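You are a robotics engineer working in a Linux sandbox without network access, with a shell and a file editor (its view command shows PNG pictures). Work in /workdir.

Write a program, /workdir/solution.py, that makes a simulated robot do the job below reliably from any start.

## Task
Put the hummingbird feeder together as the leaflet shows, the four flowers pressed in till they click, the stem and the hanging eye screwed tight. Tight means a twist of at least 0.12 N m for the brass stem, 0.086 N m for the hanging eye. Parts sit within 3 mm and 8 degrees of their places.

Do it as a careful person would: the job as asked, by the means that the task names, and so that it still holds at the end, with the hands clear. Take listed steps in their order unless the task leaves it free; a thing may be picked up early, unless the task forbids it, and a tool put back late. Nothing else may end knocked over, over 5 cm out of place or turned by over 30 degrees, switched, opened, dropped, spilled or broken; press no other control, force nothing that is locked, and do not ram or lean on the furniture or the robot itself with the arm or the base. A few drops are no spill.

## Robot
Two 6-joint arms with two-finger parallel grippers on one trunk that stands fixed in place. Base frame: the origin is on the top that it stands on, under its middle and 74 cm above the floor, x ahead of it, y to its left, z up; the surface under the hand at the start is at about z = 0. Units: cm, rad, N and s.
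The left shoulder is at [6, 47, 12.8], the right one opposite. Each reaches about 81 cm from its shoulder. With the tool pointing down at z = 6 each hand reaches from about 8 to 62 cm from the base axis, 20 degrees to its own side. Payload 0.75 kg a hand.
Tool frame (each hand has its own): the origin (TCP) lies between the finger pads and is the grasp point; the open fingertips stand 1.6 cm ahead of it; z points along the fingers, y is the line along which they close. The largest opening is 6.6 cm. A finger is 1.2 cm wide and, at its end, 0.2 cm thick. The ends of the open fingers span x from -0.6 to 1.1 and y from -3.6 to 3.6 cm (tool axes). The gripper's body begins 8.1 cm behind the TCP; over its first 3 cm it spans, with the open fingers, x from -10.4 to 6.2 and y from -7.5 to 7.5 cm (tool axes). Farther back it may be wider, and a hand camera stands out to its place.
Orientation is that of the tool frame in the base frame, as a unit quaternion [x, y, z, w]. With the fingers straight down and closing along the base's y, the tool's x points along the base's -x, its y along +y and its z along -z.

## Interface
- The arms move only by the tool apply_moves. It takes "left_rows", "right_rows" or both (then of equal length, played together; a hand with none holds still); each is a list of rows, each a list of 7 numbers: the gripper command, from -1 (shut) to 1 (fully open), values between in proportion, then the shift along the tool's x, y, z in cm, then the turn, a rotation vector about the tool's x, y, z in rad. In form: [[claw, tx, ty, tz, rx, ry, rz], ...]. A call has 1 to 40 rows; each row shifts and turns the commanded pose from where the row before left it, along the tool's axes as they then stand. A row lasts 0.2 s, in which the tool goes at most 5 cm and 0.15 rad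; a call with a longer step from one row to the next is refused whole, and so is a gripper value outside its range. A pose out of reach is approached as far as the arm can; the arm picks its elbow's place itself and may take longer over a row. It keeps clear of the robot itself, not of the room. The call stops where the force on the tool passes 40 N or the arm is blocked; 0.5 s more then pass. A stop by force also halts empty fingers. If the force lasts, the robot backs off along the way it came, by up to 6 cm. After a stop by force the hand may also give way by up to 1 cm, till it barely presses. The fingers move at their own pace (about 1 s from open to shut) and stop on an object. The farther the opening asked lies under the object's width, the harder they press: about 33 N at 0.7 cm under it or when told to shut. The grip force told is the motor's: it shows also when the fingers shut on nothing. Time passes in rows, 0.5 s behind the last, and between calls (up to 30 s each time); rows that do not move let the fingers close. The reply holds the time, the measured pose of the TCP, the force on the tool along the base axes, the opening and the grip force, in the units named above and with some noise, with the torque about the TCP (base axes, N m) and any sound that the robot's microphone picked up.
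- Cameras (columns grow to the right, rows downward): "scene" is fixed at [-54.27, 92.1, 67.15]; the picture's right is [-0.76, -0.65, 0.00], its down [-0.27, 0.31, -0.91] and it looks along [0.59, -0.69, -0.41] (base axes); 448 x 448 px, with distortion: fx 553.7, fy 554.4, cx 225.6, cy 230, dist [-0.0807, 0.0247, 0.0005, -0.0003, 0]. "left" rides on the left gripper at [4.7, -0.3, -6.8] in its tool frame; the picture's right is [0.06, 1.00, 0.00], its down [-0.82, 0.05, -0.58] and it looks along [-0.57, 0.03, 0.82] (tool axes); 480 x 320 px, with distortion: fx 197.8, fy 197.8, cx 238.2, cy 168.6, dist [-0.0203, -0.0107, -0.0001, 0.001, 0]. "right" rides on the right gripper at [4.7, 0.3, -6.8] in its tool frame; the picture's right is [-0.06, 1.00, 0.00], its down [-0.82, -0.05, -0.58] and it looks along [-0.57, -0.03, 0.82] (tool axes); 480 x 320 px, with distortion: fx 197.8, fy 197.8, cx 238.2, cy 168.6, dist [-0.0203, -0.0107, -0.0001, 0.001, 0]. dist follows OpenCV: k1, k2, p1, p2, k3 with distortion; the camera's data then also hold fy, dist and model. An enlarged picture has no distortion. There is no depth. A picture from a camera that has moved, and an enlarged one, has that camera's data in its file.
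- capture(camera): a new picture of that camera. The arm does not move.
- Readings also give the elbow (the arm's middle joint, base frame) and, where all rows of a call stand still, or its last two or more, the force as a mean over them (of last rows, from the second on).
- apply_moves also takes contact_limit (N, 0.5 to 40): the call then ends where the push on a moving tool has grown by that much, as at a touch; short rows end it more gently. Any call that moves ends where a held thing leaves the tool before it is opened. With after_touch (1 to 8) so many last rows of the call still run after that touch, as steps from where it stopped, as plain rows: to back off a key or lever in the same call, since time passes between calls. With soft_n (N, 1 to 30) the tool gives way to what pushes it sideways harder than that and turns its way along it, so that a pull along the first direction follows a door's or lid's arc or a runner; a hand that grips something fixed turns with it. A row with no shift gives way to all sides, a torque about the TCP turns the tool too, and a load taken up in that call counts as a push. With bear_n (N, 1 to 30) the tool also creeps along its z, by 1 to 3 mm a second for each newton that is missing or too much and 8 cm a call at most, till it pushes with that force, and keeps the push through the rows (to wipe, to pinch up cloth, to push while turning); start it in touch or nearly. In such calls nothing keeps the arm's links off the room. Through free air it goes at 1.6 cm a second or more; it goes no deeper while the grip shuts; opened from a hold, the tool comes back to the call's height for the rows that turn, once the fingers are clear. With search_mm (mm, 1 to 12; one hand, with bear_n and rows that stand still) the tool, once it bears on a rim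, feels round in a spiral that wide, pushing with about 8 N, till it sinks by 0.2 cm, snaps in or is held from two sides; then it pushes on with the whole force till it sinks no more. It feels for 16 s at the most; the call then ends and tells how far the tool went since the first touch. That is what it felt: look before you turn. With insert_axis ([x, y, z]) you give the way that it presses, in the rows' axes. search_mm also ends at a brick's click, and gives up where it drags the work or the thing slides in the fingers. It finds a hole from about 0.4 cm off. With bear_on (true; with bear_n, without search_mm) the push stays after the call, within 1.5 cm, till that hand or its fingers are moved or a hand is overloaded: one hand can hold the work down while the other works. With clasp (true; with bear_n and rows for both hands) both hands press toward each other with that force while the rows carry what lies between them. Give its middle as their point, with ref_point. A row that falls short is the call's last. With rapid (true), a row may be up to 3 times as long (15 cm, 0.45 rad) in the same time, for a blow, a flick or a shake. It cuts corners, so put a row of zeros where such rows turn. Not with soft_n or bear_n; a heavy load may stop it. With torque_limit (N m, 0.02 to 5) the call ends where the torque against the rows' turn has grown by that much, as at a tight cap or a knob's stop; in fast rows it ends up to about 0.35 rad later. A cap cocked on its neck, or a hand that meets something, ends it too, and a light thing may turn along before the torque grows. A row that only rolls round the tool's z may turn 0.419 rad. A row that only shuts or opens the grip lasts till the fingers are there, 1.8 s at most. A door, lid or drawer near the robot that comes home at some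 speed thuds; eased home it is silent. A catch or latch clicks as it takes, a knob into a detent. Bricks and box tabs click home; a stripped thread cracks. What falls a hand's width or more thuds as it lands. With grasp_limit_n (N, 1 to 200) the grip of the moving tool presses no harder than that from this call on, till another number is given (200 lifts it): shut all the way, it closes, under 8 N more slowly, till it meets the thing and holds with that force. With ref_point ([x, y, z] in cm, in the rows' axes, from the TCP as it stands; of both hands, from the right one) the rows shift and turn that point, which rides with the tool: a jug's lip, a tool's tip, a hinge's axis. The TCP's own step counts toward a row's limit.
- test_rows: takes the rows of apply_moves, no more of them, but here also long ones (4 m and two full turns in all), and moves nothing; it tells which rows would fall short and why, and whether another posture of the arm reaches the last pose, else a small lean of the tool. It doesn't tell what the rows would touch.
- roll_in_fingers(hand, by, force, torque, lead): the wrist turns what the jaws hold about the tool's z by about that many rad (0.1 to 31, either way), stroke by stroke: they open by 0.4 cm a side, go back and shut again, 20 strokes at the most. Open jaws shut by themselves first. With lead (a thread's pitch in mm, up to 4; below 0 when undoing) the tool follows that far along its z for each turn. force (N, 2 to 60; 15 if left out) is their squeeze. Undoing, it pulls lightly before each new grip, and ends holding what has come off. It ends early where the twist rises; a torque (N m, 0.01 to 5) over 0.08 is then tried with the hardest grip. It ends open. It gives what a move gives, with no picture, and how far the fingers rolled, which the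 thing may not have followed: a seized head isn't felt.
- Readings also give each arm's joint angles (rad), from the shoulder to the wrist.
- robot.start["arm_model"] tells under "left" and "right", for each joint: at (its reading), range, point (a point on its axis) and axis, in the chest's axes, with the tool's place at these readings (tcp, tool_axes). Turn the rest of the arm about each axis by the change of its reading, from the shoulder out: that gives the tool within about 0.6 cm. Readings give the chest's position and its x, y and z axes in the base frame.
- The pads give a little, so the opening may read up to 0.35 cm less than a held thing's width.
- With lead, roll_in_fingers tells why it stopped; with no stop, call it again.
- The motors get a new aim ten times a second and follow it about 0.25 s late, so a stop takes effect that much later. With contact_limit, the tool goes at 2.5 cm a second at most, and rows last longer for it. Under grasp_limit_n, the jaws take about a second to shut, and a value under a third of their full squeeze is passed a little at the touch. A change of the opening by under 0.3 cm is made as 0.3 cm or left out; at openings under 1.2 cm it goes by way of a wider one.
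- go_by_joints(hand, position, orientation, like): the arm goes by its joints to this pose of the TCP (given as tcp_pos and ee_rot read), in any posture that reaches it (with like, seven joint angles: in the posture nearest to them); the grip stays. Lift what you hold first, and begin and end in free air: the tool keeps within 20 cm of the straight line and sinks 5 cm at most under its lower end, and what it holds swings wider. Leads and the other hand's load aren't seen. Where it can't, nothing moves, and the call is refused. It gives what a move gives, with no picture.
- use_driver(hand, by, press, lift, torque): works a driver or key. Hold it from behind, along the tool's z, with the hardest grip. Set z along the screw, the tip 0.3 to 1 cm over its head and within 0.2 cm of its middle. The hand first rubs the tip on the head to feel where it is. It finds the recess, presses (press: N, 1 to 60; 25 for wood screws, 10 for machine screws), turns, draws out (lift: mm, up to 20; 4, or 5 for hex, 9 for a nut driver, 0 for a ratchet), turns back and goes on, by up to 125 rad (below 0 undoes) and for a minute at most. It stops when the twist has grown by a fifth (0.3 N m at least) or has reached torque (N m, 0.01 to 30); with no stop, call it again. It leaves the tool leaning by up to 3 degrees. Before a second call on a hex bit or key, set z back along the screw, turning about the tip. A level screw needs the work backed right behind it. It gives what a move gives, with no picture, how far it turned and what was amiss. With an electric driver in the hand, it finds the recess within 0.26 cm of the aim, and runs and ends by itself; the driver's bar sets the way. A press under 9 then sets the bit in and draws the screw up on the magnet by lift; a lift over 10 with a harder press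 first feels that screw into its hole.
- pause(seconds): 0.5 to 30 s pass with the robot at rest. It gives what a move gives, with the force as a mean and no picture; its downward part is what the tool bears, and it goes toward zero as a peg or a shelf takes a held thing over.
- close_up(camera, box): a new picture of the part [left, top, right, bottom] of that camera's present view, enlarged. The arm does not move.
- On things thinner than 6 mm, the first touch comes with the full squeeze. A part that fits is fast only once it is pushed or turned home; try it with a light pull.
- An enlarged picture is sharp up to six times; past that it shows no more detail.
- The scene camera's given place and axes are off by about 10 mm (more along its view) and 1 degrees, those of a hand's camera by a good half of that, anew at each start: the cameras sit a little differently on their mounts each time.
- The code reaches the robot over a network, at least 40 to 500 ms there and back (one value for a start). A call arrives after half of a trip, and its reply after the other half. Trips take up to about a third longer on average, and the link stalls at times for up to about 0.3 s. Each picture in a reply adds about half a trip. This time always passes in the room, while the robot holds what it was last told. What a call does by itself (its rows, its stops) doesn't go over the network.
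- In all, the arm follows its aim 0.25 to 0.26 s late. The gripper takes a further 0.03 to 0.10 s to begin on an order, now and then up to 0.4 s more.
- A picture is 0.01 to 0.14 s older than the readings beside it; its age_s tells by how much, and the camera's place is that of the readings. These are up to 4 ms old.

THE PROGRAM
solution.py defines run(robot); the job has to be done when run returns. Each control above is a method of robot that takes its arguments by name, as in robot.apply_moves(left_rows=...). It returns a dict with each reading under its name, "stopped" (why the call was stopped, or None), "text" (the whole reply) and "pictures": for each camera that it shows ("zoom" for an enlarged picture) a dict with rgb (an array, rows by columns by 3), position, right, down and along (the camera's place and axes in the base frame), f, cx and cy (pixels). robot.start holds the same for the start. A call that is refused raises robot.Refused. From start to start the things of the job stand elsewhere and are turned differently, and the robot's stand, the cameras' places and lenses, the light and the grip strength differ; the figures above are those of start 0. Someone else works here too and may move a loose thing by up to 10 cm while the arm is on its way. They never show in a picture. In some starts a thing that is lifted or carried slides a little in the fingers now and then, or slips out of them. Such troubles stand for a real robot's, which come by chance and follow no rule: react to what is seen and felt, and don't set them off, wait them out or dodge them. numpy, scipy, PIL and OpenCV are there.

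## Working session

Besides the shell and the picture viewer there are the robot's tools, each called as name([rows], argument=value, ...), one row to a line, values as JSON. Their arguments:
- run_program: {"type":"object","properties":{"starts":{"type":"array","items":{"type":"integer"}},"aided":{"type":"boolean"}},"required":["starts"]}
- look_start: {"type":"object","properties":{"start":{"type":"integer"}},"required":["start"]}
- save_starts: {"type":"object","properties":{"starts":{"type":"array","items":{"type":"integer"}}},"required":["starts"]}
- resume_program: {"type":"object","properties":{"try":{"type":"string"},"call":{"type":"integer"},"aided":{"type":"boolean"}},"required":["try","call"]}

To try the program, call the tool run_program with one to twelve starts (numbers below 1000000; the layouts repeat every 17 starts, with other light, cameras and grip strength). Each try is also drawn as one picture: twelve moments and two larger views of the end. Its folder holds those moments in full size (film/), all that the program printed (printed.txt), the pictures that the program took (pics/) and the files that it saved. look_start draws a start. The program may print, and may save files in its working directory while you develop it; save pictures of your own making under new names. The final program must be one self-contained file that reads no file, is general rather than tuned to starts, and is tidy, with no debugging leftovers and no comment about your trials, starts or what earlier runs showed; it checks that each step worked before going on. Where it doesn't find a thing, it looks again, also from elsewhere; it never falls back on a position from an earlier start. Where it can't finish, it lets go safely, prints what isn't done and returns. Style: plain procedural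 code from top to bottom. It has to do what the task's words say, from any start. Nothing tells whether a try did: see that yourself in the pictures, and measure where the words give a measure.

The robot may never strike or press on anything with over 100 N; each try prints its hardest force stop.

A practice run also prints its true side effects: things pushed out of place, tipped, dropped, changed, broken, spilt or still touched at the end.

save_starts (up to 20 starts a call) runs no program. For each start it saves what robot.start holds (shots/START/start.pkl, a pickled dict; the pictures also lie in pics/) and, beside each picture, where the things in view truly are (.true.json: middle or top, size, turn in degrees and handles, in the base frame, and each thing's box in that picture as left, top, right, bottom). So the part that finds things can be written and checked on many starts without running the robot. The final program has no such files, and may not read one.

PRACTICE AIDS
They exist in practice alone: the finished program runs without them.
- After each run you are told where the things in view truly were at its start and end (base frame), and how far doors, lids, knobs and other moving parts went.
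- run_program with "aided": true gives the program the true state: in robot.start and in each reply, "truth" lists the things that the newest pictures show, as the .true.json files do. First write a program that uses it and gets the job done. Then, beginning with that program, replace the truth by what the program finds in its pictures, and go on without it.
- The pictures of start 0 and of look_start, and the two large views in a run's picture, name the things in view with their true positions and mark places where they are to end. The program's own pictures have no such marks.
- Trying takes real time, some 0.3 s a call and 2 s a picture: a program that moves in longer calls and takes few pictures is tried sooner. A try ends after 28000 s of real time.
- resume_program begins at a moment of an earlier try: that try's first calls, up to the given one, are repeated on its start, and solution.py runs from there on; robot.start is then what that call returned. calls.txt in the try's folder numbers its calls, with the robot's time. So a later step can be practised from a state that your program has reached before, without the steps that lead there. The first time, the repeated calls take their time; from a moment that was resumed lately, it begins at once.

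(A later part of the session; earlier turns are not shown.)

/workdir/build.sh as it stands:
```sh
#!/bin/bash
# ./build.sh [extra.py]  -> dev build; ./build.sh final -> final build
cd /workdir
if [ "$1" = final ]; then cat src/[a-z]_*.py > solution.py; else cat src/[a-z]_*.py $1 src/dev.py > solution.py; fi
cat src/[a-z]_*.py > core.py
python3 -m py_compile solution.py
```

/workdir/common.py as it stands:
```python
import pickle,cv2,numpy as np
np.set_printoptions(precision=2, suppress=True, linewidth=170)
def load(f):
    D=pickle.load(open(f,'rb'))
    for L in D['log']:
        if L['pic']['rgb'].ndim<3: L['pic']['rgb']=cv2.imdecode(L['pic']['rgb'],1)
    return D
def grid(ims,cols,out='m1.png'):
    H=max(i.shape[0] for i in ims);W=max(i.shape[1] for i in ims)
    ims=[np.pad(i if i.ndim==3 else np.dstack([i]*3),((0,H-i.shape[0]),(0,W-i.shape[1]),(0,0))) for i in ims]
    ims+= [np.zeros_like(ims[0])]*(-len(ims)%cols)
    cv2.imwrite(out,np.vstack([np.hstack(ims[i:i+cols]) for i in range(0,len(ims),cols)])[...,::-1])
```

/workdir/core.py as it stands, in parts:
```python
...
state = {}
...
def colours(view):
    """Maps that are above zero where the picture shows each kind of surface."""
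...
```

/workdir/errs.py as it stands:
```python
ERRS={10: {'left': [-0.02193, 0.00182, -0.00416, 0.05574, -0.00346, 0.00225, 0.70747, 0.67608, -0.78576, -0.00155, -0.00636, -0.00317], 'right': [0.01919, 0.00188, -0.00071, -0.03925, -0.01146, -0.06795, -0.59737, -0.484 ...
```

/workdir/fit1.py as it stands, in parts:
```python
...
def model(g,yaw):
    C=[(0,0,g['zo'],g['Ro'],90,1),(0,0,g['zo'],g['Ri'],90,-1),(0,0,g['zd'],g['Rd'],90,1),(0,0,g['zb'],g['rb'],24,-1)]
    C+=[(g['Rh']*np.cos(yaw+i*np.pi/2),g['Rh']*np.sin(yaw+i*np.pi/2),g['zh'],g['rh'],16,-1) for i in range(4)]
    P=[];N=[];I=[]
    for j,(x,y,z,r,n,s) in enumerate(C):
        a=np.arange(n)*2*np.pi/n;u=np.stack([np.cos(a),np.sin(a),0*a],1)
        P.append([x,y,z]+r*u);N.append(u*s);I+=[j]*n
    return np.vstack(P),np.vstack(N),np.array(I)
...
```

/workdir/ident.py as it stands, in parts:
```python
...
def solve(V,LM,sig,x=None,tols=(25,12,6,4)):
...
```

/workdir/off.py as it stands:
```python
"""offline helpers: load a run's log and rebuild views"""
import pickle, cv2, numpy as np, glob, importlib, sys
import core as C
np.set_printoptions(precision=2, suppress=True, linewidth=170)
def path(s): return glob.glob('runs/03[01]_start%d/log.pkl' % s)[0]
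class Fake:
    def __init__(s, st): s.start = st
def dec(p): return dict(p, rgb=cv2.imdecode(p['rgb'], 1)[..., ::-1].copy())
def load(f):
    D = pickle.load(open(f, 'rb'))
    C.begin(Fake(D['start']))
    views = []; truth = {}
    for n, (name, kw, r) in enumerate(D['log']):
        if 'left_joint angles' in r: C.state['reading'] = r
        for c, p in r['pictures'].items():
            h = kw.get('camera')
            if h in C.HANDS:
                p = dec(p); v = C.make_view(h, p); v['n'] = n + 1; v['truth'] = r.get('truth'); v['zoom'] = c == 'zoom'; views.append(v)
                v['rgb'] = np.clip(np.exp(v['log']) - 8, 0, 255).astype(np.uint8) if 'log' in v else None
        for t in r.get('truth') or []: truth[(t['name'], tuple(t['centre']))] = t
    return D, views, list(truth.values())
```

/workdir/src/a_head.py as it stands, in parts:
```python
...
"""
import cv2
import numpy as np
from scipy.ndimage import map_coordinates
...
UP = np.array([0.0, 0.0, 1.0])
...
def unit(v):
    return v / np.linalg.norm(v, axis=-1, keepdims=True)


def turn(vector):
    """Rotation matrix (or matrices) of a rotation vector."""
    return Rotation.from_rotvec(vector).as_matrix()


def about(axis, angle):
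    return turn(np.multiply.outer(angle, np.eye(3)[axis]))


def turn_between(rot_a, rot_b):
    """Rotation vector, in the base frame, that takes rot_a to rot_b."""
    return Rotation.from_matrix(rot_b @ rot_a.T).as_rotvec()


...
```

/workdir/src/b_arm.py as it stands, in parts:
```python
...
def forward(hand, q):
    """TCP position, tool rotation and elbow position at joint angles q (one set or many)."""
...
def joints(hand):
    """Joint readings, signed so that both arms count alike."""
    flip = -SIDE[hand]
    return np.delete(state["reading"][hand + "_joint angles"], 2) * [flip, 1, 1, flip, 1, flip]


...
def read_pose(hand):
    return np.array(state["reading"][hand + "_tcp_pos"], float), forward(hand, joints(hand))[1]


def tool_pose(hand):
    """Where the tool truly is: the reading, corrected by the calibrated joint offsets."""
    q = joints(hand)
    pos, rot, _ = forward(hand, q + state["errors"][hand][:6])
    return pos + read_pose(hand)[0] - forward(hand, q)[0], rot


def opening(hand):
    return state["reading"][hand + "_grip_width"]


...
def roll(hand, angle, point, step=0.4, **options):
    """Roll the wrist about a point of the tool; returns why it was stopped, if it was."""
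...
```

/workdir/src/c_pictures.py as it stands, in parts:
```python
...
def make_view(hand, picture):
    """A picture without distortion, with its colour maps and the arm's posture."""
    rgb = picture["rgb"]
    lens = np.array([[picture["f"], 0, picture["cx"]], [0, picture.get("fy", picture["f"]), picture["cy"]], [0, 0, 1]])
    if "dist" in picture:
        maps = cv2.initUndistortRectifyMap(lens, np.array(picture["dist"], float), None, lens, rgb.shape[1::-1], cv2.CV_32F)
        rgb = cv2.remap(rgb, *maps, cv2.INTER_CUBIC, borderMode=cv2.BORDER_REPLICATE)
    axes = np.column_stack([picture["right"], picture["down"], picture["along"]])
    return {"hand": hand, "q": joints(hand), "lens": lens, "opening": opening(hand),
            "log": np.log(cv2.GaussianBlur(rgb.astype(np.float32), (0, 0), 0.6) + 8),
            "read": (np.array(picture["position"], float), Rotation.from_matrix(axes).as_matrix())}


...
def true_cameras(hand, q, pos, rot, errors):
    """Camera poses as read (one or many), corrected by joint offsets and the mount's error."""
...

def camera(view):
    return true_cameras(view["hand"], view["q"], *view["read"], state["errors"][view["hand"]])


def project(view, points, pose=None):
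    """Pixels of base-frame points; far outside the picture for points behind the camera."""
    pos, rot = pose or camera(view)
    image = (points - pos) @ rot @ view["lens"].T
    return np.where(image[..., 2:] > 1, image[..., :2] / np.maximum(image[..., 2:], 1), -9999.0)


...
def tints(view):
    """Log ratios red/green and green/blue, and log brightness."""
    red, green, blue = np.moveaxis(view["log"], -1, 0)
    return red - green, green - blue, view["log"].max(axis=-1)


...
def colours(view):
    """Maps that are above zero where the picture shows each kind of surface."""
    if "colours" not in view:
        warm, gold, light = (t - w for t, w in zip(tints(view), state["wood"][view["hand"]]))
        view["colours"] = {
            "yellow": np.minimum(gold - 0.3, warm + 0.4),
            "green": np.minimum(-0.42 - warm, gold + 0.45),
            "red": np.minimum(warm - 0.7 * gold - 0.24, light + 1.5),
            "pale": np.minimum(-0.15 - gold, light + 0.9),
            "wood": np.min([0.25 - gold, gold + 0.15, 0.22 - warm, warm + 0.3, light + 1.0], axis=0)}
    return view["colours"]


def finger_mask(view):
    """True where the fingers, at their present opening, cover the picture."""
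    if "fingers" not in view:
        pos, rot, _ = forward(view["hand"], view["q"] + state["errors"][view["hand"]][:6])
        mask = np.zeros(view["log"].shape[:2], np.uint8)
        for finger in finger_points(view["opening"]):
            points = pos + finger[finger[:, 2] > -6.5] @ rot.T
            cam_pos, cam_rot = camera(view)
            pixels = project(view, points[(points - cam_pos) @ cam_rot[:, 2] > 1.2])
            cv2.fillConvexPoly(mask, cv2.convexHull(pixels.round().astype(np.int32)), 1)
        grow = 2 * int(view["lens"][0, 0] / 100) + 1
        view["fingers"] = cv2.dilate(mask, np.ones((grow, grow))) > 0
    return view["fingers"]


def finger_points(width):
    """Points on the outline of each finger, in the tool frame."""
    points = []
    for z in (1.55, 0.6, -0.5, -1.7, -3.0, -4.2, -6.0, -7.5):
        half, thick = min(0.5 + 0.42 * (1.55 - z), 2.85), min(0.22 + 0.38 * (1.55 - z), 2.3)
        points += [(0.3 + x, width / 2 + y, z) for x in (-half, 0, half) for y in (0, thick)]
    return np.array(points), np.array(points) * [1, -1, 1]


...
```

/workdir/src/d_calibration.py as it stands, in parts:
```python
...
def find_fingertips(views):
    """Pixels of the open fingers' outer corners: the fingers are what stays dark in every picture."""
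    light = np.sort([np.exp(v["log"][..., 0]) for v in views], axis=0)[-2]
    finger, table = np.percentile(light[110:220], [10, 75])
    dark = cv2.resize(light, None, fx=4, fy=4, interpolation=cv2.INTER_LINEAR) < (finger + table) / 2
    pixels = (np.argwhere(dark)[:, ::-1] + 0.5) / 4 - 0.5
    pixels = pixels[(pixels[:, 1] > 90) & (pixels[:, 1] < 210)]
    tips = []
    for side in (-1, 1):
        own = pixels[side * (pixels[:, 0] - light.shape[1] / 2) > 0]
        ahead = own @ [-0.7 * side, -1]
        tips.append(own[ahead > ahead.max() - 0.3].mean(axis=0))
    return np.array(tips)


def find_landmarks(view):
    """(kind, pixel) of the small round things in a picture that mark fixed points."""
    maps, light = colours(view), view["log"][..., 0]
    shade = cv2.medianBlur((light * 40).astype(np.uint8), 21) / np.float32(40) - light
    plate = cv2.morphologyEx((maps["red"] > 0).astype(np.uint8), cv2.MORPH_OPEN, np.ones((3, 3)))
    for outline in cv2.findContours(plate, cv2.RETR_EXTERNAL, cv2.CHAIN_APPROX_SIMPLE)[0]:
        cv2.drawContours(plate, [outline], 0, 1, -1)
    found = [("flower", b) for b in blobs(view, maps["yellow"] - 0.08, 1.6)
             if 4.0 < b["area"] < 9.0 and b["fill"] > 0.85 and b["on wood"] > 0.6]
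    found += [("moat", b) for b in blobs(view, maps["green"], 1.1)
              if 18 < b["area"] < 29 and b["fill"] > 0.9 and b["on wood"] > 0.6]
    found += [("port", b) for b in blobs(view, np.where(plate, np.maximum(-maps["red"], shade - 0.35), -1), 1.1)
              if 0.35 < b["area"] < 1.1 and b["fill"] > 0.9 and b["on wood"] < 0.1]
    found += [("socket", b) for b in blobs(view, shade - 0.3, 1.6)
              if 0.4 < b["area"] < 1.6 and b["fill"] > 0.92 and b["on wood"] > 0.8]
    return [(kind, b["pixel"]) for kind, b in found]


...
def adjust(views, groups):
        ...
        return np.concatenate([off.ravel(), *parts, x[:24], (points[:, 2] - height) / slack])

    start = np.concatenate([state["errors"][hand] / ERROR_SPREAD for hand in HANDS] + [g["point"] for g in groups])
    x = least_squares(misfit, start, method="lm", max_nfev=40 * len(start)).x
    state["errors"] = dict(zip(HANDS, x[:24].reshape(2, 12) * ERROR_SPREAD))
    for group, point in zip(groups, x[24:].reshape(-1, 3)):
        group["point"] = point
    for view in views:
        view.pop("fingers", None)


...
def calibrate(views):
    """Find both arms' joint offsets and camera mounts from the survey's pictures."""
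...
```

View /workdir/m1.png

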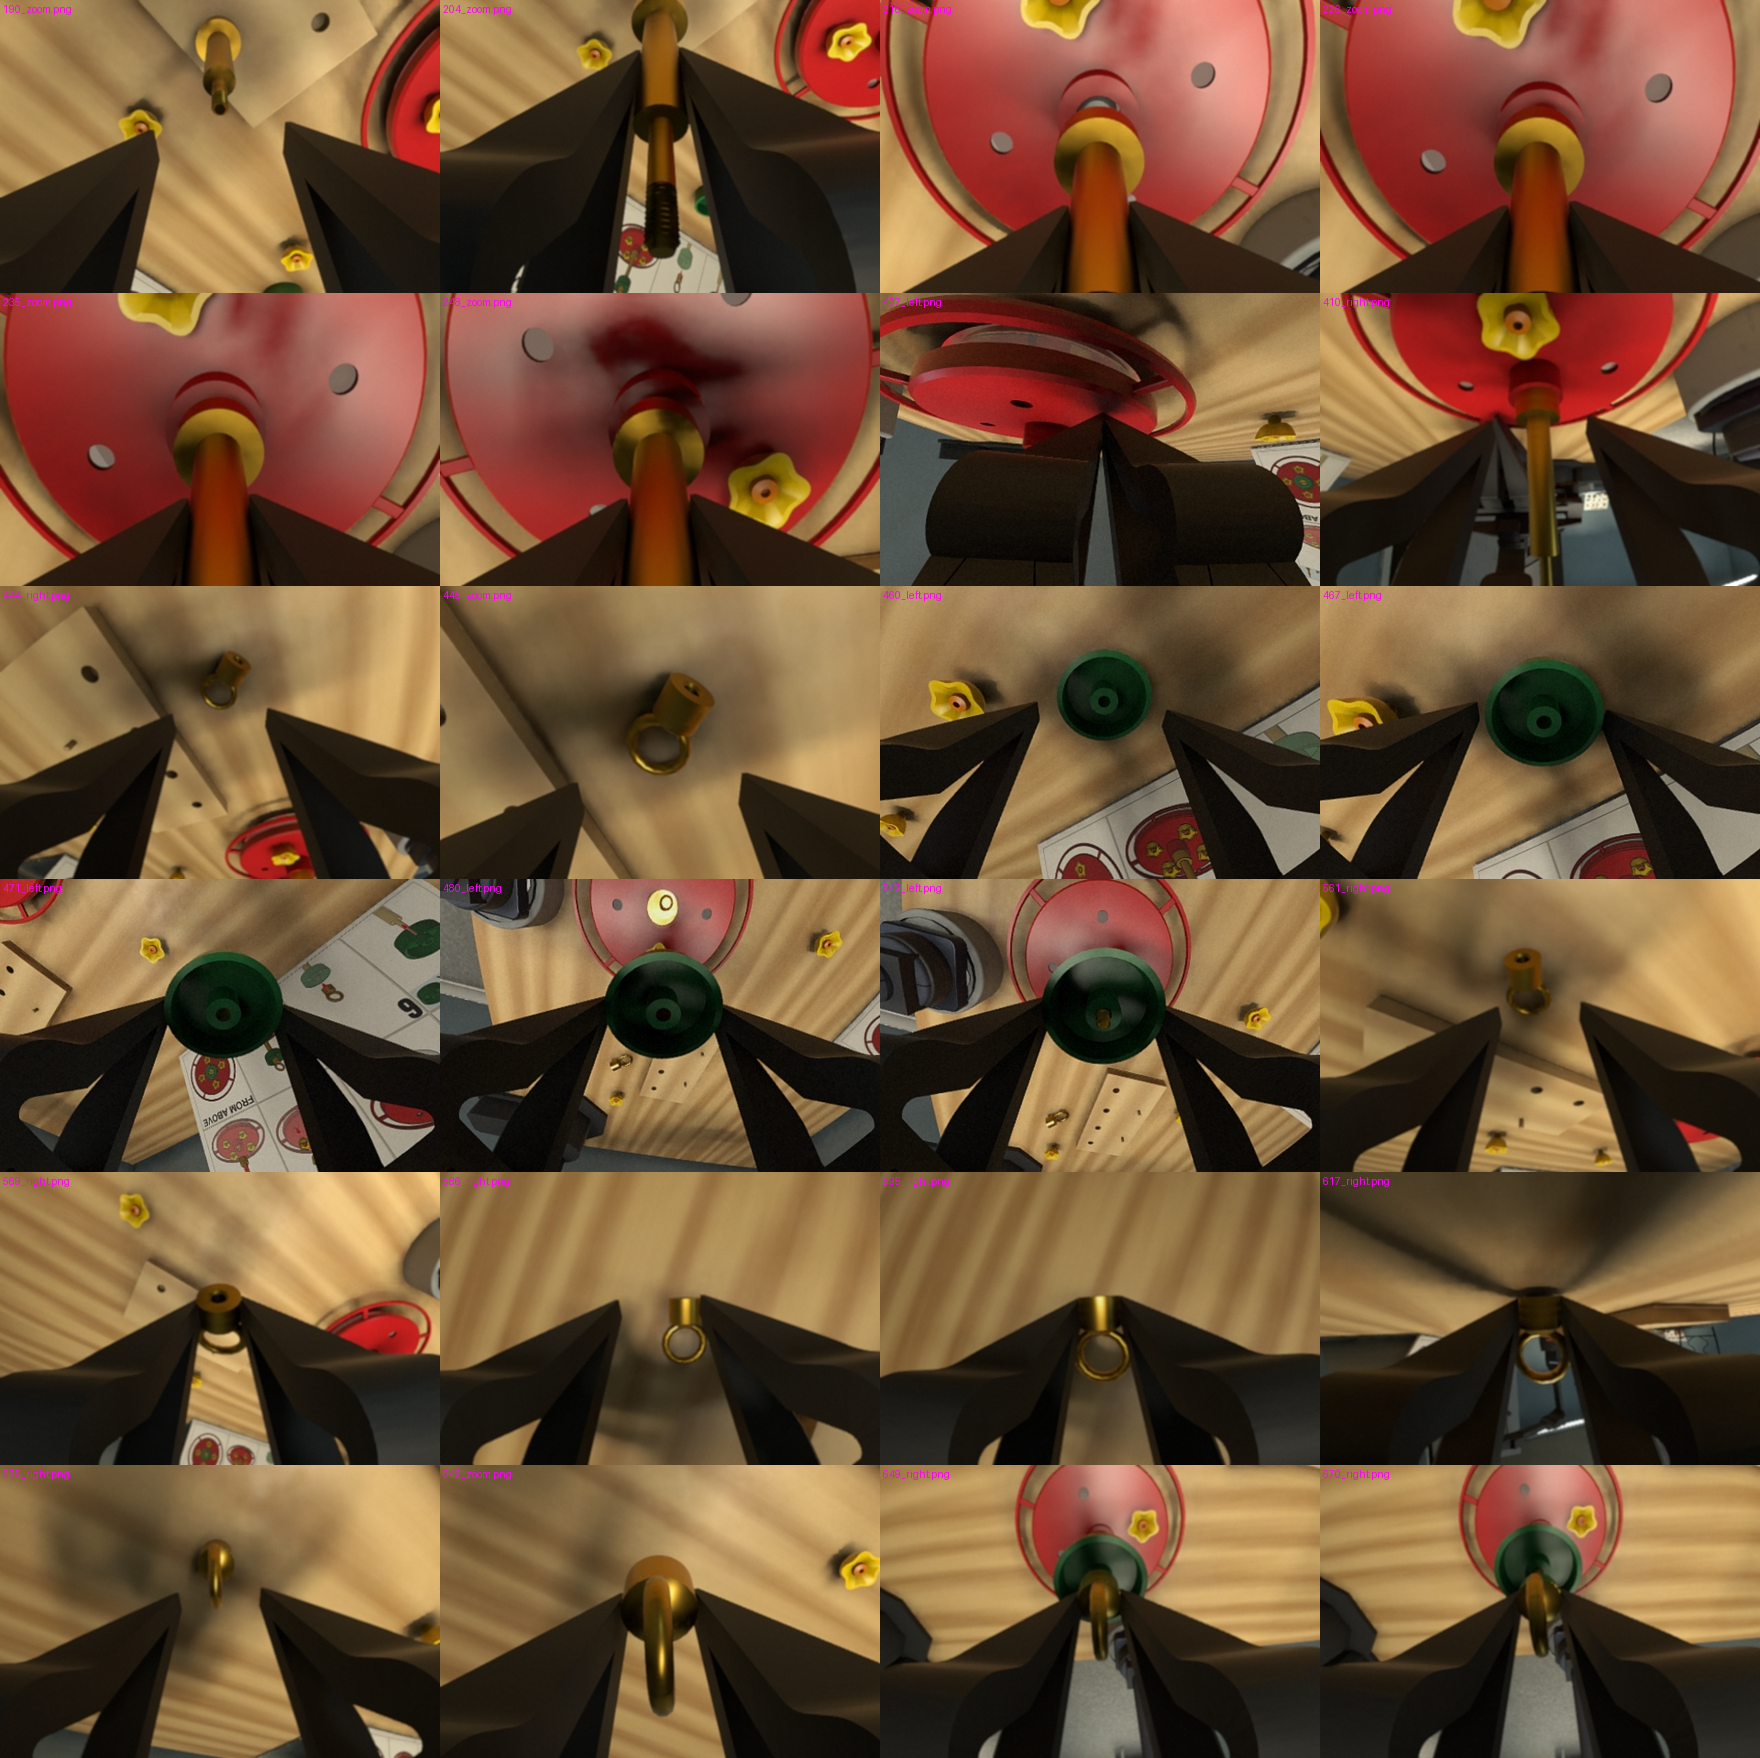

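```bash
cd /workdir && cat > c2.py <<'E'
from off import *
import time
def truth_points(T):
    P={k:[] for k in ('flower','moat','port','socket')}
    for t in T:
        c=np.array(t['centre']); n=t['name']
        if 'flower' in n: P['flower'].append(c)
        if 'moat' in n: P['moat'].append(c)
        if 'cover' in n:
            for k in range(4):
                a=np.radians(t['yaw']+90*k); P['port'].append(c+[4.7*np.cos(a),4.7*np.sin(a),0])
    return P
out={}
for s in map(int,sys.argv[1:]) if len(sys.argv)>1 else range(17):
    D,V,T=load(path(s)); t0=time.time()
    G=C.calibrate(V); P=truth_points(T)
    line=[]
    for g in G:
        if g['kind']=='socket': line.append('s%d'%len(g['seen'])); continue
        d=g['point'][:2]-np.array(P[g['kind']])[:,:2]; d=d[np.linalg.norm(d,axis=1).argmin()]
        line.append('%s%d:%.1f'%(g['kind'][0],len(g['seen']),np.linalg.norm(d)))
    print(s,'%.0fs'%(time.time()-t0),' '.join(line))
    out[s]={k:C.state[k] for k in('errors','wood','tips')}
if len(out)==17: pickle.dump(out,open('cal.pkl','wb'))
E
./build.sh; python3 c2.py
```

```text
0 4s f9:4.5 f7:7.5 f5:6.6 f5:7.0 f5:6.5 f4:5.5 f3:7.1 m3:8.9 s15 s15 s11 s10 s7 s3
1 7s f7:0.2 f6:0.2 f5:0.3 f4:0.4 m3:0.5 p5:0.1 p5:0.1 p4:0.2 p3:40.1 p3:43.5 p3:0.1 s11 s7 s7 s6 s4
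2 3s f13:0.3 f10:0.2 f7:0.1 f5:0.3 m5:0.2 p10:0.5 p7:0.5 p7:0.5 s13 s13 s11 s10
3 2s f10:0.2 f10:0.3 f8:0.2 f6:0.3 p4:0.4 p3:37.5 p3:0.4 s15 s14 s13 s11
4 2s f12:0.2 f9:0.1 f8:0.3 f7:0.1 p6:0.2 p6:0.2 p5:0.2 p4:0.3 p3:43.5 s15 s14 s10 s9
5 3s f12:0.3 f10:0.3 f9:0.4 f7:0.3 m5:0.3 p5:0.1 p4:0.1 p3:49.7 s15 s14 s13 s9
6 3s f11:0.5 f10:0.4 f9:0.3 f7:0.3 m3:0.6 p4:41.3 p4:38.6 s12 s9 s8 s5
7 6s f9:0.4 f8:1.1 f8:0.4 f6:0.6 m4:0.5 p9:0.5 p8:0.6 p6:0.5 p4:0.5 p3:36.6 s10 s9 s9 s6
8 2s f11:0.5 f11:0.4 f9:0.5 f6:0.5 m5:0.3 p10:0.4 p7:0.4 p4:0.4 p4:0.4 s14 s13 s12 s12
9 2s f12:0.2 f10:0.2 f8:0.3 f6:0.3 m5:0.3 p3:0.2 s16 s15 s14 s12
10 4s f13:0.3 f13:0.3 f9:0.4 f8:0.3 m3:0.5 p4:44.3 p3:45.9 s13 s13 s12 s9
11 3s f12:0.5 f12:0.5 f10:0.6 f8:0.6 m8:0.5 p7:43.2 p4:40.3 s12 s12 s10 s8
12 3s f15:0.4 f15:0.5 f14:0.4 f12:0.4 p6:0.4 p6:0.4 p4:0.3 p4:0.4 p3:37.8 s13 s13 s12 s12
13 4s f12:0.9 f11:0.9 f7:0.9 f3:0.9 p7:0.9 p5:0.9 p4:0.9 p4:0.8 s10 s10 s8 s7
14 3s f12:0.2 f9:0.3 f7:0.2 f6:0.2 p6:48.2 p5:0.3 p3:44.3 s14 s12 s12 s11 s4
15 2s f13:0.3 f8:0.3 f6:0.3 f5:0.3 p8:0.2 p5:0.2 p5:0.2 p5:0.2 p3:50.7 s13 s13 s12 s10
16 4s f11:0.4 f9:0.3 f7:0.3 f5:0.1 m5:0.1 p6:49.7 p5:0.4 p4:0.5 p3:0.4 p3:52.8 s8 s7 s5 s5
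```

```bash
cd /workdir && python3 - <<'E'
from off import *
from common import grid
cal=pickle.load(open('cal.pkl','rb'))
for s in range(17): print(s, *[cal[s]['tips'][h].ravel() for h in C.HANDS], *[cal[s]['wood'][h] for h in C.HANDS])
ims=[]
for s in (0,3):
    D,V,T=load(path(s)); C.state.update(cal[s])
    for v in V[1::3]+[V[14]]:
        im=v['rgb'].copy(); m=C.colours(v)
        for k,p in C.find_landmarks(v): cv2.circle(im,tuple(p.round().astype(int)),7,dict(flower=(255,0,255),moat=(255,255,255),port=(0,255,255),socket=(0,0,255))[k],1)
        ims.append(cv2.resize(im,None,fx=.9,fy=.9))
grid(ims,4)
E
```

```text
0 [164.77 140.7  319.05 148.34] [178.88 138.28 325.93 128.82] [0.22 0.4  5.12] [0.24 0.41 5.3 ]
1 [151.5  137.5  309.05 147.34] [183.45 134.84 314.23 126.45] [0.21 0.35 5.21] [0.2  0.35 5.33]
2 [173.33 116.17 321.27 125.92] [154.95 137.34 321.73 127.2 ] [0.19 0.34 5.18] [0.21 0.35 5.39]
3 [177.67 136.38 323.05 145.27] [166.21 142.75 320.17 133.42] [0.19 0.4  5.28] [0.2  0.4  5.38]
4 [147.92 113.88 318.62 123.28] [149.88 129.53 304.23 118.95] [0.27 0.39 5.39] [0.16 0.33 5.36]
5 [159.08 142.   299.83 149.62] [169.77 134.2  301.05 126.34] [0.2  0.4  5.29] [0.21 0.4  5.27]
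6 [165.12 128.53 301.62 136.78] [163.77 150.45 323.27 140.93] [0.24 0.45 5.46] [0.23 0.44 5.5 ]
7 [164.33 129.42 305.98 137.7 ] [174.42 154.12 313.54 145.75] [0.27 0.41 5.21] [0.2  0.36 5.22]
8 [170.2  126.59 313.12 135.53] [164.2  141.52 315.38 132.78] [0.21 0.4  5.1 ] [0.2  0.44 5.2 ]
9 [178.88 124.62 309.08 133.38] [162.82 128.82 307.45 119.3 ] [0.22 0.4  5.28] [0.24 0.37 5.27]
10 [159.45 132.34 288.67 139.42] [163.2  136.84 333.23 127.2 ] [0.22 0.4  5.21] [0.19 0.38 5.49]
11 [165.82 131.32 299.67 139.17] [181.38 130.53 326.62 121.  ] [0.21 0.39 5.22] [0.2  0.39 5.27]
12 [174.45 132.34 299.67 140.17] [180.82 143.57 318.48 135.2 ] [0.17 0.34 5.28] [0.19 0.36 5.28]
13 [162.77 137.95 307.59 147.45] [162.55 121.8  306.23 113.45] [0.29 0.45 5.35] [0.23 0.41 5.34]
14 [162.2  140.09 302.67 149.92] [158.52 134.95 298.33 127.12] [0.19 0.34 5.36] [0.2  0.35 5.39]
15 [179.16 120.7  346.48 131.2 ] [153.95 116.59 321.7  107.55] [0.2  0.4  5.32] [0.19 0.4  5.37]
16 [171.83 122.5  311.27 132.18] [152.52 129.95 320.62 121.53] [0.27 0.43 5.17] [0.29 0.45 5.32]
```

View /workdir/m1.png

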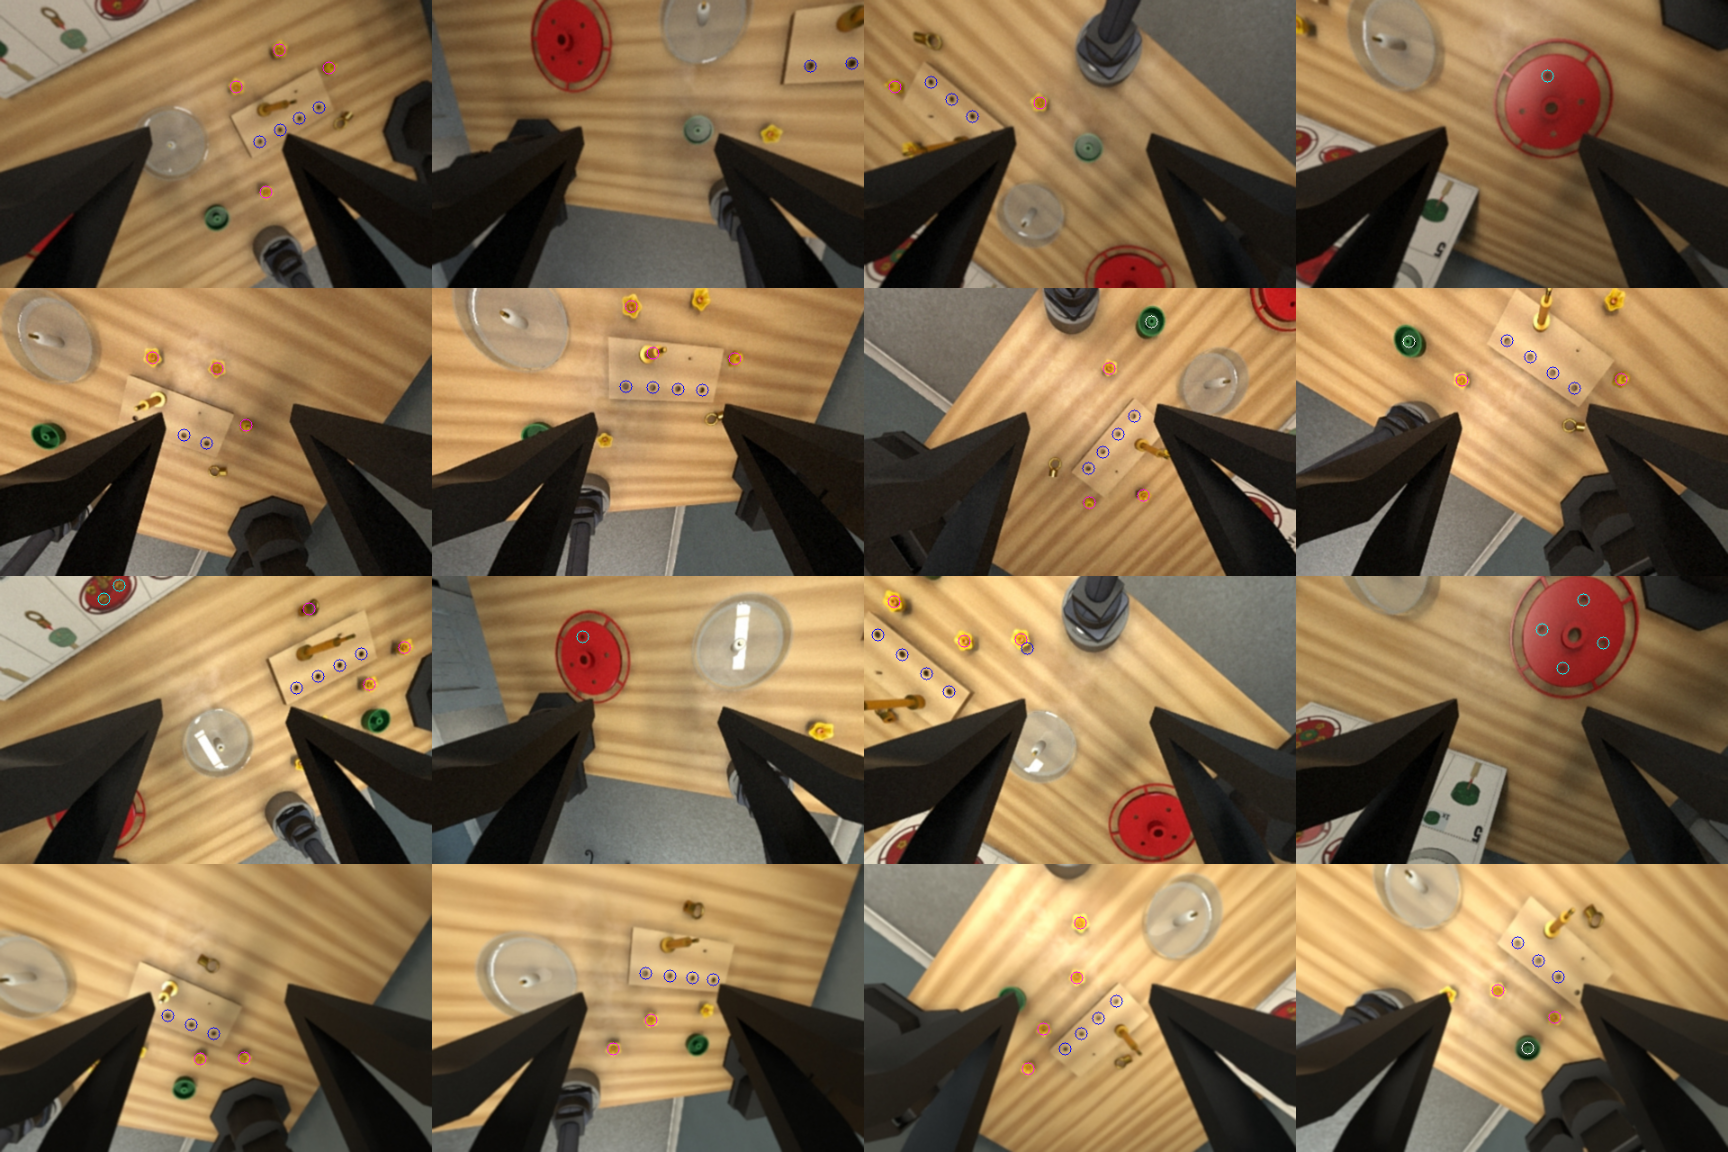

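```bash
cd /workdir && git init -q 2>/dev/null; printf 'runs\nshots\n*.png\n*.pkl\n__pycache__\npics\nstart0\n' > .gitignore; git add -A >/dev/null; git commit -qm "state" ; git mv src/d_calibration.py src/f_calibration.py
cat > src/d_shapes.py <<'E'


# ---------------------------------------------------------------- shapes

# Cross sections (radius, height) of the parts, which are round but for the details in part_edges.
SECTIONS = {
    "dish": [[(0, 0.25), (0.9, 0.25), (0.9, 4.4), (0.7, 4.7), (0.3, 4.7), (0.3, 5.9), (0, 5.9)]],
    "cover": [[(0.98, 0.9), (7.3, 0.9), (7.3, 0), (7.6, 0), (7.6, 0.9), (7.4, 1.1), (1.72, 1.1), (1.72, 2.7), (0.98, 2.7)],
              [(9.15, 0), (9.55, 0), (9.55, 0.5), (9.15, 0.5)]],
    "flower": [[(0, 0), (0.33, 0), (0.46, 0.88), (0.85, 0.95), (1.2, 1.45), (1.3, 2.1), (1.2, 2.1), (1.05, 1.5),
                (0.5, 1.15), (0.5, 1.95), (0.19, 2.05), (0.19, 1.2), (0, 1.2)]],
    "stem": [[(0.3, 0), (1.35, 0), (1.35, 1.4), (0.7, 1.4), (0.7, 8.5), (0.3, 8.5), (0.3, 11.4), (0, 11.4), (0, 1), (0.3, 1)]],
    "moat": [[(0.35, 0), (2.5, 0), (2.7, 2), (2.4, 2), (2.3, 0.3), (0.8, 0.3), (0.8, 2), (0.35, 2)]],
    "eye": [[(0.3, 0), (0.95, 0), (0.95, 1.6), (0, 1.6), (0, 0.9), (0.3, 0.9)]]}
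DISH_WALL = [(6.4, 0.25), (6.7, 0), (7.0, 2.7), (6.8, 2.7)]  # clear, so it hides nothing
PETALS = (1.43, 0.15, 2.15)  # mean radius, its swing and the height of the flower's rim
RING = (1.17, 0.23, 2.9)  # the eye's ring: radius, the wire's radius and the height of its middle
PORT_RADIUS, PORTS = 0.5, 4.7 * about(2, np.arange(4) * np.pi / 2)[:, :, 0] + 1.1 * UP
LENGTH = {"dish": 5.9, "cover": 2.7, "flower": 2.2, "stem": 11.4, "moat": 2.0, "eye": 4.3}
RADIUS = {"dish": 7.0, "cover": 9.6, "flower": 1.5, "stem": 1.35, "moat": 2.7, "eye": 1.4}
COLOUR = {"dish": "pale", "cover": "red", "flower": "yellow", "stem": "brass", "moat": "green", "eye": "brass"}
SYMMETRY = {"cover": 4, "flower": 5, "eye": 2}
CELL = 0.05


def circle(radius, height, count=None):
    angle = np.linspace(0, 2 * np.pi, count or int(14 + 22 * np.sqrt(radius)), endpoint=False)
    return np.column_stack([radius * np.cos(angle), radius * np.sin(angle), np.full_like(angle, height)])


def crease(points):
    """Edge rows (point, direction, radius, slope, side) of a sharp closed edge."""
    along = unit(np.roll(points, -1, axis=0) - np.roll(points, 1, axis=0))
    return np.column_stack([points, along, np.tile([0, 0, 1], (len(points), 1))])


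def flanks(points, along, radius, slope):
    """Edge rows of both outlines of a round surface whose axis runs through these points."""
    rows = np.column_stack([points, np.broadcast_to(along, points.shape), radius + 0 * points[:, 0], slope + 0 * points[:, 0]])
    return np.vstack([np.column_stack([rows, np.full(len(rows), side)]) for side in (-1, 1)])


def petals():
    points = circle(1, 0, 60)
    return points * (PETALS[0] + PETALS[1] * np.cos(5 * np.arctan2(points[:, 1:2], points[:, :1]))) + PETALS[2] * UP


def ring():
    return circle(RING[0], 0, 40)[:, [0, 2, 1]] + RING[2] * UP


def part_edges(kind):
    rows = []
    for section in map(np.array, SECTIONS[kind] + [DISH_WALL] * (kind == "dish")):
        sides = np.roll(section, -1, axis=0) - section
        bends = np.sum(unit(sides) * unit(np.roll(sides, 1, axis=0)), axis=1)
        for (radius, z), (out, up), bend in zip(section, sides, bends):
            if radius > 0 and bend < 0.75 and not (kind == "flower" and z > 2.05):
                rows.append(crease(circle(radius, z)))
            if radius > 0 and up > 0.25:
                share = np.linspace(0, 1, int(3 + 5 * up ** 0.7))[1:-1]
                rows.append(flanks(np.outer(z + up * share, UP), UP, radius + out * share, -out / up))
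    if kind == "cover":
        rows += [crease(circle(PORT_RADIUS, 0) + port) for port in PORTS]
        for spoke in about(2, np.pi / 4 + np.arange(4) * np.pi / 2):
            rows.append(flanks(np.outer([7.9, 8.3, 8.7], spoke[:, 0]) + 0.25 * UP, spoke[:, 0], 0.27, 0))
    if kind == "flower":
        rows.append(crease(petals()))
    if kind == "eye":
        rows.append(flanks(ring(), crease(ring())[:, 3:6], RING[1], 0))
    return np.vstack(rows)


@cache
def skin(kind):
    """Points all over a part's surface."""
    step, points = max(LENGTH[kind], 2 * RADIUS[kind]) / 40, []
    for section in map(np.array, SECTIONS[kind] + [DISH_WALL + [(0, 0)]] * (kind == "dish")):
        for start, end in zip(section, np.roll(section, -1, axis=0)):
            for radius, z in np.linspace(start, end, int(np.linalg.norm(end - start) / step) + 1, endpoint=False):
                points.append(circle(radius, z, int(6.3 * radius / step) + 1))
    if kind == "flower":
        points += [petals() * [share, share, 1] for share in (0.9, 0.95, 1)]
    if kind == "eye":
        points += [ring() + RING[1] * way for way in np.vstack([np.eye(3), -np.eye(3)])]
    return np.vstack(points)


@cache
def shape(*stack):
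    """Edges and cross-section map of parts (kind, height) that share an axis."""
    edges, solid = [], np.zeros((int(20 / CELL), int(10 / CELL)), np.uint8)
    for kind, z in stack:
        edges.append(part_edges(kind) + z * np.eye(9)[2])
        for section in SECTIONS[kind]:
            cv2.fillPoly(solid, [np.round(np.add(section, [0, z + 0.5]) / CELL).astype(np.int32)], 1)
    return {"stack": stack, "edges": np.vstack(edges), "solid": cv2.erode(solid, np.ones((3, 3))) > 0,
            "middle": UP * (stack[0][1] + LENGTH[stack[0][0]] / 2)}


def single(kind):
    return shape((kind, 0))
E
cat > src/e_fitting.py <<'E'


# ---------------------------------------------------------------- fitting shapes to pictures

def outline(model, pose, view):
    """The edge points of a shape that the camera sees: points, normals of their sight planes, pixels,
    normals in the picture, pixels per cm along these, and which rows of the shape they are."""
    cam_pos, cam_rot = camera(view)
    lens = (cam_pos - pose[0]) @ pose[1]
    points, axis, (radius, slope, side) = model["edges"][:, :3], model["edges"][:, 3:6], model["edges"].T[6:, :, None]
    along = np.sum((points - lens) * axis, axis=1, keepdims=True)
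    across = points - lens - along * axis
    cos = -(slope * along + radius) / np.linalg.norm(across, axis=1, keepdims=True)
    out = cos * unit(across) + side * np.sqrt(np.maximum(1 - cos ** 2, 1e-6)) * np.cross(axis, unit(across))
    points, normals = points + radius * out, unit(out + slope * axis) @ pose[1].T
    sight = points + np.geomspace(0.1, 14, 26)[:, None, None] * unit(lens - points)
    cells = np.stack([np.hypot(sight[..., 0], sight[..., 1]), sight[..., 2] + 0.5], axis=-1) / CELL
    cells = np.clip(cells + 0.5, 0, np.subtract(model["solid"].shape[::-1], 1)).astype(int)
    points = points @ pose[1].T + pose[0]
    pixels = project(view, points)
    rows = np.flatnonzero(~model["solid"][cells[..., 1], cells[..., 0]].any(axis=0) & (abs(cos[:, 0]) < 0.97)
                          & in_sight(view, points, pixels))
    flat = normals[rows] @ cam_rot[:, :2]
    scale = view["lens"][0, 0] / np.linalg.norm(flat, axis=1) / ((points[rows] - cam_pos) @ cam_rot[:, 2])
    return points[rows], normals[rows], pixels[rows], unit(flat), scale, rows


def nearest_edges(view, pixels, normals, reach):
    """Offsets along the normals to the best edge within about reach pixels, and how clear each is (0 to 1)."""
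    step = max(0.5, reach / 10, 0.3 * view["zoom"])
    offsets = step * np.arange(-int(2 * reach / step) - 3, int(2 * reach / step) + 4)
    strips = (pixels[:, None] + offsets[:, None] * normals[:, None])
    beside = 0.7 * view["zoom"] * normals[:, None, ::-1] * [1, -1]
    colour = sum(cv2.remap(view["rgb"], np.float32(strips + k * beside), None, cv2.INTER_LINEAR,
                           borderMode=cv2.BORDER_REPLICATE) for k in (-1, 0, 1)) / 3
    change = np.linalg.norm(colour[:, 2:] - colour[:, :-2], axis=2) * view["zoom"] / step
    change /= np.sqrt(np.linalg.norm(colour[:, 1:-1], axis=2) + 40)
    before, here, after = change[:, :-2], change[:, 1:-1], change[:, 2:]
    peaks = offsets[2:-2] + step * (after - before) / np.maximum(4 * here - 2 * before - 2 * after, 1e-6)
    clear = np.where((here > before) & (here >= after), here ** 2 / (here ** 2 + 1), 0)
    best = np.arange(len(pixels)), np.argmax(clear * np.exp(-0.5 * (peaks / reach) ** 2), axis=1)
    return np.where(clear[best] > 0, peaks[best], 0), clear[best]


def fit(model, pose, views, shift, twist, reach=3.0):
    """The pose that lays a shape's edges on those of the pictures, and the share of its edges that are found.
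    shift and twist say how far off the given pose may be, along and about the base axes."""
    expected, middle = pose, pose[0] + pose[1] @ model["middle"]
    stiffness = 1 / np.concatenate([np.broadcast_to(shift, 3), np.broadcast_to(twist, 3)]) ** 2
    for reach in np.geomspace(reach, 0.7, 9):
        centre = pose[0] + pose[1] @ model["middle"]
        matrix = np.diag(stiffness)
        pull = -stiffness * np.concatenate([centre - middle, turn_between(expected[1], pose[1])])
        found = []
        for view in views:
            points, normals, pixels, flat, scale, _ = outline(model, pose, view)
            if len(points) > 5:
                noise = view["zoom"] ** 0.7
                off, clear = nearest_edges(view, pixels, flat, reach * noise)
                weight = clear / (1 + (off / (0.7 * reach * noise)) ** 2) ** 2
                slopes = np.column_stack([normals, np.cross(points - centre, normals)]) * scale[:, None]
                matrix += slopes.T * weight @ slopes / (1.5 * noise) ** 2
                pull += slopes.T * weight @ off / (1.5 * noise) ** 2
                found += list(clear * np.exp(-0.5 * (off / noise) ** 2))
        change = np.linalg.solve(matrix, pull)
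        rot = turn(change[3:]) @ pose[1]
        pose = centre + change[:3] - rot @ model["middle"], rot
    return pose, sum(found) / (len(found) + 10)
E
python3 - <<'E'
import re
p='/workdir/src/c_pictures.py'; s=open(p).read()
s=s.replace('''    return {"hand": hand, "q": joints(hand), "lens": lens, "opening": opening(hand),
            "log": np.log(cv2.GaussianBlur(rgb.astype(np.float32), (0, 0), 0.6) + 8),
''','''    return {"hand": hand, "q": joints(hand), "lens": lens, "opening": opening(hand), "zoom": max(1.0, lens[0, 0] / 210),
            "rgb": cv2.GaussianBlur(rgb.astype(np.float32), (0, 0), 0.6), "tcp": read_pose(hand)[0],
''')
s=s.replace('''def camera(view):
    return true_cameras(view["hand"], view["q"], *view["read"], state["errors"][view["hand"]])
''','''def camera(view):
    if "camera" not in view:
        view["camera"] = true_cameras(view["hand"], view["q"], *view["read"], state["errors"][view["hand"]])
    return view["camera"]


def tool_at(view):
    return corrected(view["hand"], view["q"], view["tcp"])
''')
s=s.replace('''    red, green, blue = np.moveaxis(view["log"], -1, 0)
    return red - green, green - blue, view["log"].max(axis=-1)''','''    red, green, blue = np.moveaxis(np.log(view["rgb"] + 8), -1, 0)
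    return red - green, green - blue, np.maximum(red, green)''')
s=s.replace('''        pos, rot, _ = forward(view["hand"], view["q"] + state["errors"][view["hand"]][:6])
        mask = np.zeros(view["log"].shape[:2], np.uint8)''','''        pos, rot = tool_at(view)
        mask = np.zeros(view["rgb"].shape[:2], np.uint8)''')
s=s.replace('''def finger_points(''','''def in_sight(view, points, pixels):
    """Which points lie in the picture and are hidden neither by the fingers nor by what they hold."""
    pos, rot = tool_at(view)
    local = (points - pos) @ rot
    mask = finger_mask(view)
    inside = np.all((pixels > 3) & (pixels < np.subtract(mask.shape[::-1], 4)), axis=1)
    x, y = np.where(inside, pixels.T, 0).astype(int)
    between = (abs(local[:, 1]) < view["opening"] / 2 - 0.05) & (local[:, 2] < 1.5)
    return inside & (between | ~mask[y, x]) & ~view.get("covered", np.zeros_like(mask))[y, x]


def finger_points(''')
s=s.replace('''            "green": np''','''            "brass": np.minimum(gold - 0.15, warm + 0.4),
            "green": np''')
open(p,'w').write(s)
p='/workdir/src/b_arm.py'; s=open(p).read()
s=s.replace('''def tool_pose(hand):
    """Where the tool truly is: the reading, corrected by the calibrated joint offsets."""
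    q = joints(hand)
    pos, rot, _ = forward(hand, q + state["errors"][hand][:6])
    return pos + read_pose(hand)[0] - forward(hand, q)[0], rot
''','''def corrected(hand, q, tcp):
    """Where the tool truly is: the reading, corrected by the calibrated joint offsets."""
    pos, rot, _ = forward(hand, q + state["errors"][hand][:6])
    return pos + tcp - forward(hand, q)[0], rot


def tool_pose(hand):
    return corrected(hand, joints(hand), read_pose(hand)[0])
''')
open(p,'w').write(s)
p='/workdir/src/a_head.py'; s=open(p).read()
s=s.replace('import cv2\n','from functools import cache\n\nimport cv2\n')
open(p,'w').write(s)
p='/workdir/src/f_calibration.py'; s=open(p).read()
s=s.replace('np.exp(v["log"][..., 0])','v["rgb"][..., 0]').replace('view["log"][..., 0]','np.log(view["rgb"][..., 0] + 8)').replace('''        view.pop("fingers", None)''','''        view.pop("fingers", None)
        view.pop("camera", None)''')
open(p,'w').write(s)
p='/workdir/off.py'; s=open(p).read()
s=re.sub(r"\n +v\['rgb'\] = np.clip.*","",s).replace("; v['zoom'] = c == 'zoom'","")
s+='''
def tpose(t, kind):
    """true pose from a truth record (upright or simple cases)"""
    c = np.array(t['centre'], float); R = C.about(2, np.radians(t['yaw'])) @ C.about(0, np.radians(t['tilt']))
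    return c - R @ (C.UP * C.LENGTH[kind] / 2), R
NAMES = dict(dish='dish', cover='cover', flower='flower', stem='stem', moat='moat', eye='eye')
def draw(v, items, size=300, pad=1.25, col=(0, 255, 255)):
    """crop round the shapes with outlines drawn"""
    P = [C.outline(m, p, v)[2] for m, p in items]; A = np.vstack(P)
    if len(A) < 3: return np.zeros((size, size, 3), np.uint8)
    c = (A.min(0) + A.max(0)) / 2; r = max(np.ptp(A, axis=0).max() / 2 * pad, 8); k = size / 2 / r
    M = np.array([[k, 0, size / 2 - k * c[0]], [0, k, size / 2 - k * c[1]]])
    im = cv2.warpAffine(np.clip(v['rgb'], 0, 255).astype(np.uint8), M, (size, size), flags=cv2.INTER_CUBIC)
    im = (255 * (im / 255.) ** 0.75).astype(np.uint8)
    for Q, cl in zip(P, [col, (255, 0, 255), (0, 255, 0), (255, 255, 255)] * 5):
        for x, y in Q @ M[:, :2].T + M[:, 2]: cv2.circle(im, (int(x * 8), int(y * 8)), 7, cl, -1, cv2.LINE_AA, 3)
    return im
'''
open(p,'w').write(s)
E
./build.sh; cat > v1.py <<'E'
from off import *
from common import grid
from errs import ERRS
import time
V=[]
for r in ('010','011','012','022','023','025','026'):
    D=pickle.load(open('runs/%s_start8/log.pkl'%r,'rb'))
    if 'left_joint angles' not in D['start'] or 'arm_model' not in D['start']:
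        D['start']['arm_model']=pickle.load(open(path(8),'rb'))['start']['arm_model']
    print(r, D.keys(), type(D['log'][0]), len(D['log']), [k for k in D['start']][:30] if r=='011' else '')
E
python3 v1.py
```

```text
010 dict_keys(['start', 'log']) <class 'tuple'> 101 
011 dict_keys(['start', 'log']) <class 'tuple'> 94 ['stopped', 'text', 'clock', 'left_tcp_pos', 'left_ee_rot', 'left_wrist_force', 'left_mean force', 'left_moment', 'left_grip_width', 'left_grasp_force', 'left_joint angles', 'left_elbow', 'right_tcp_pos', 'right_ee_rot', 'right_wrist_force', 'right_mean force', 'right_moment', 'right_grip_width', 'right_grasp_force', 'right_joint angles', 'right_elbow', "left joints allow a turn about the tool's z of", 'chest position', 'chest axes', 'truth', 'arm_model']
012 dict_keys(['start', 'log']) <class 'tuple'> 62 
022 dict_keys(['start', 'log']) <class 'tuple'> 50 
023 dict_keys(['start', 'log']) <class 'tuple'> 107 
025 dict_keys(['start', 'log']) <class 'tuple'> 71 
026 dict_keys(['start', 'log']) <class 'tuple'> 88 bash: git: command not found
bash: git: command not found
bash: git: command not found
Traceback (most recent call last):
  File "<stdin>", line 59, in <module>
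FileNotFoundError: [Errno 2] No such file or directory: '/workdir/src/f_calibration.py'
```

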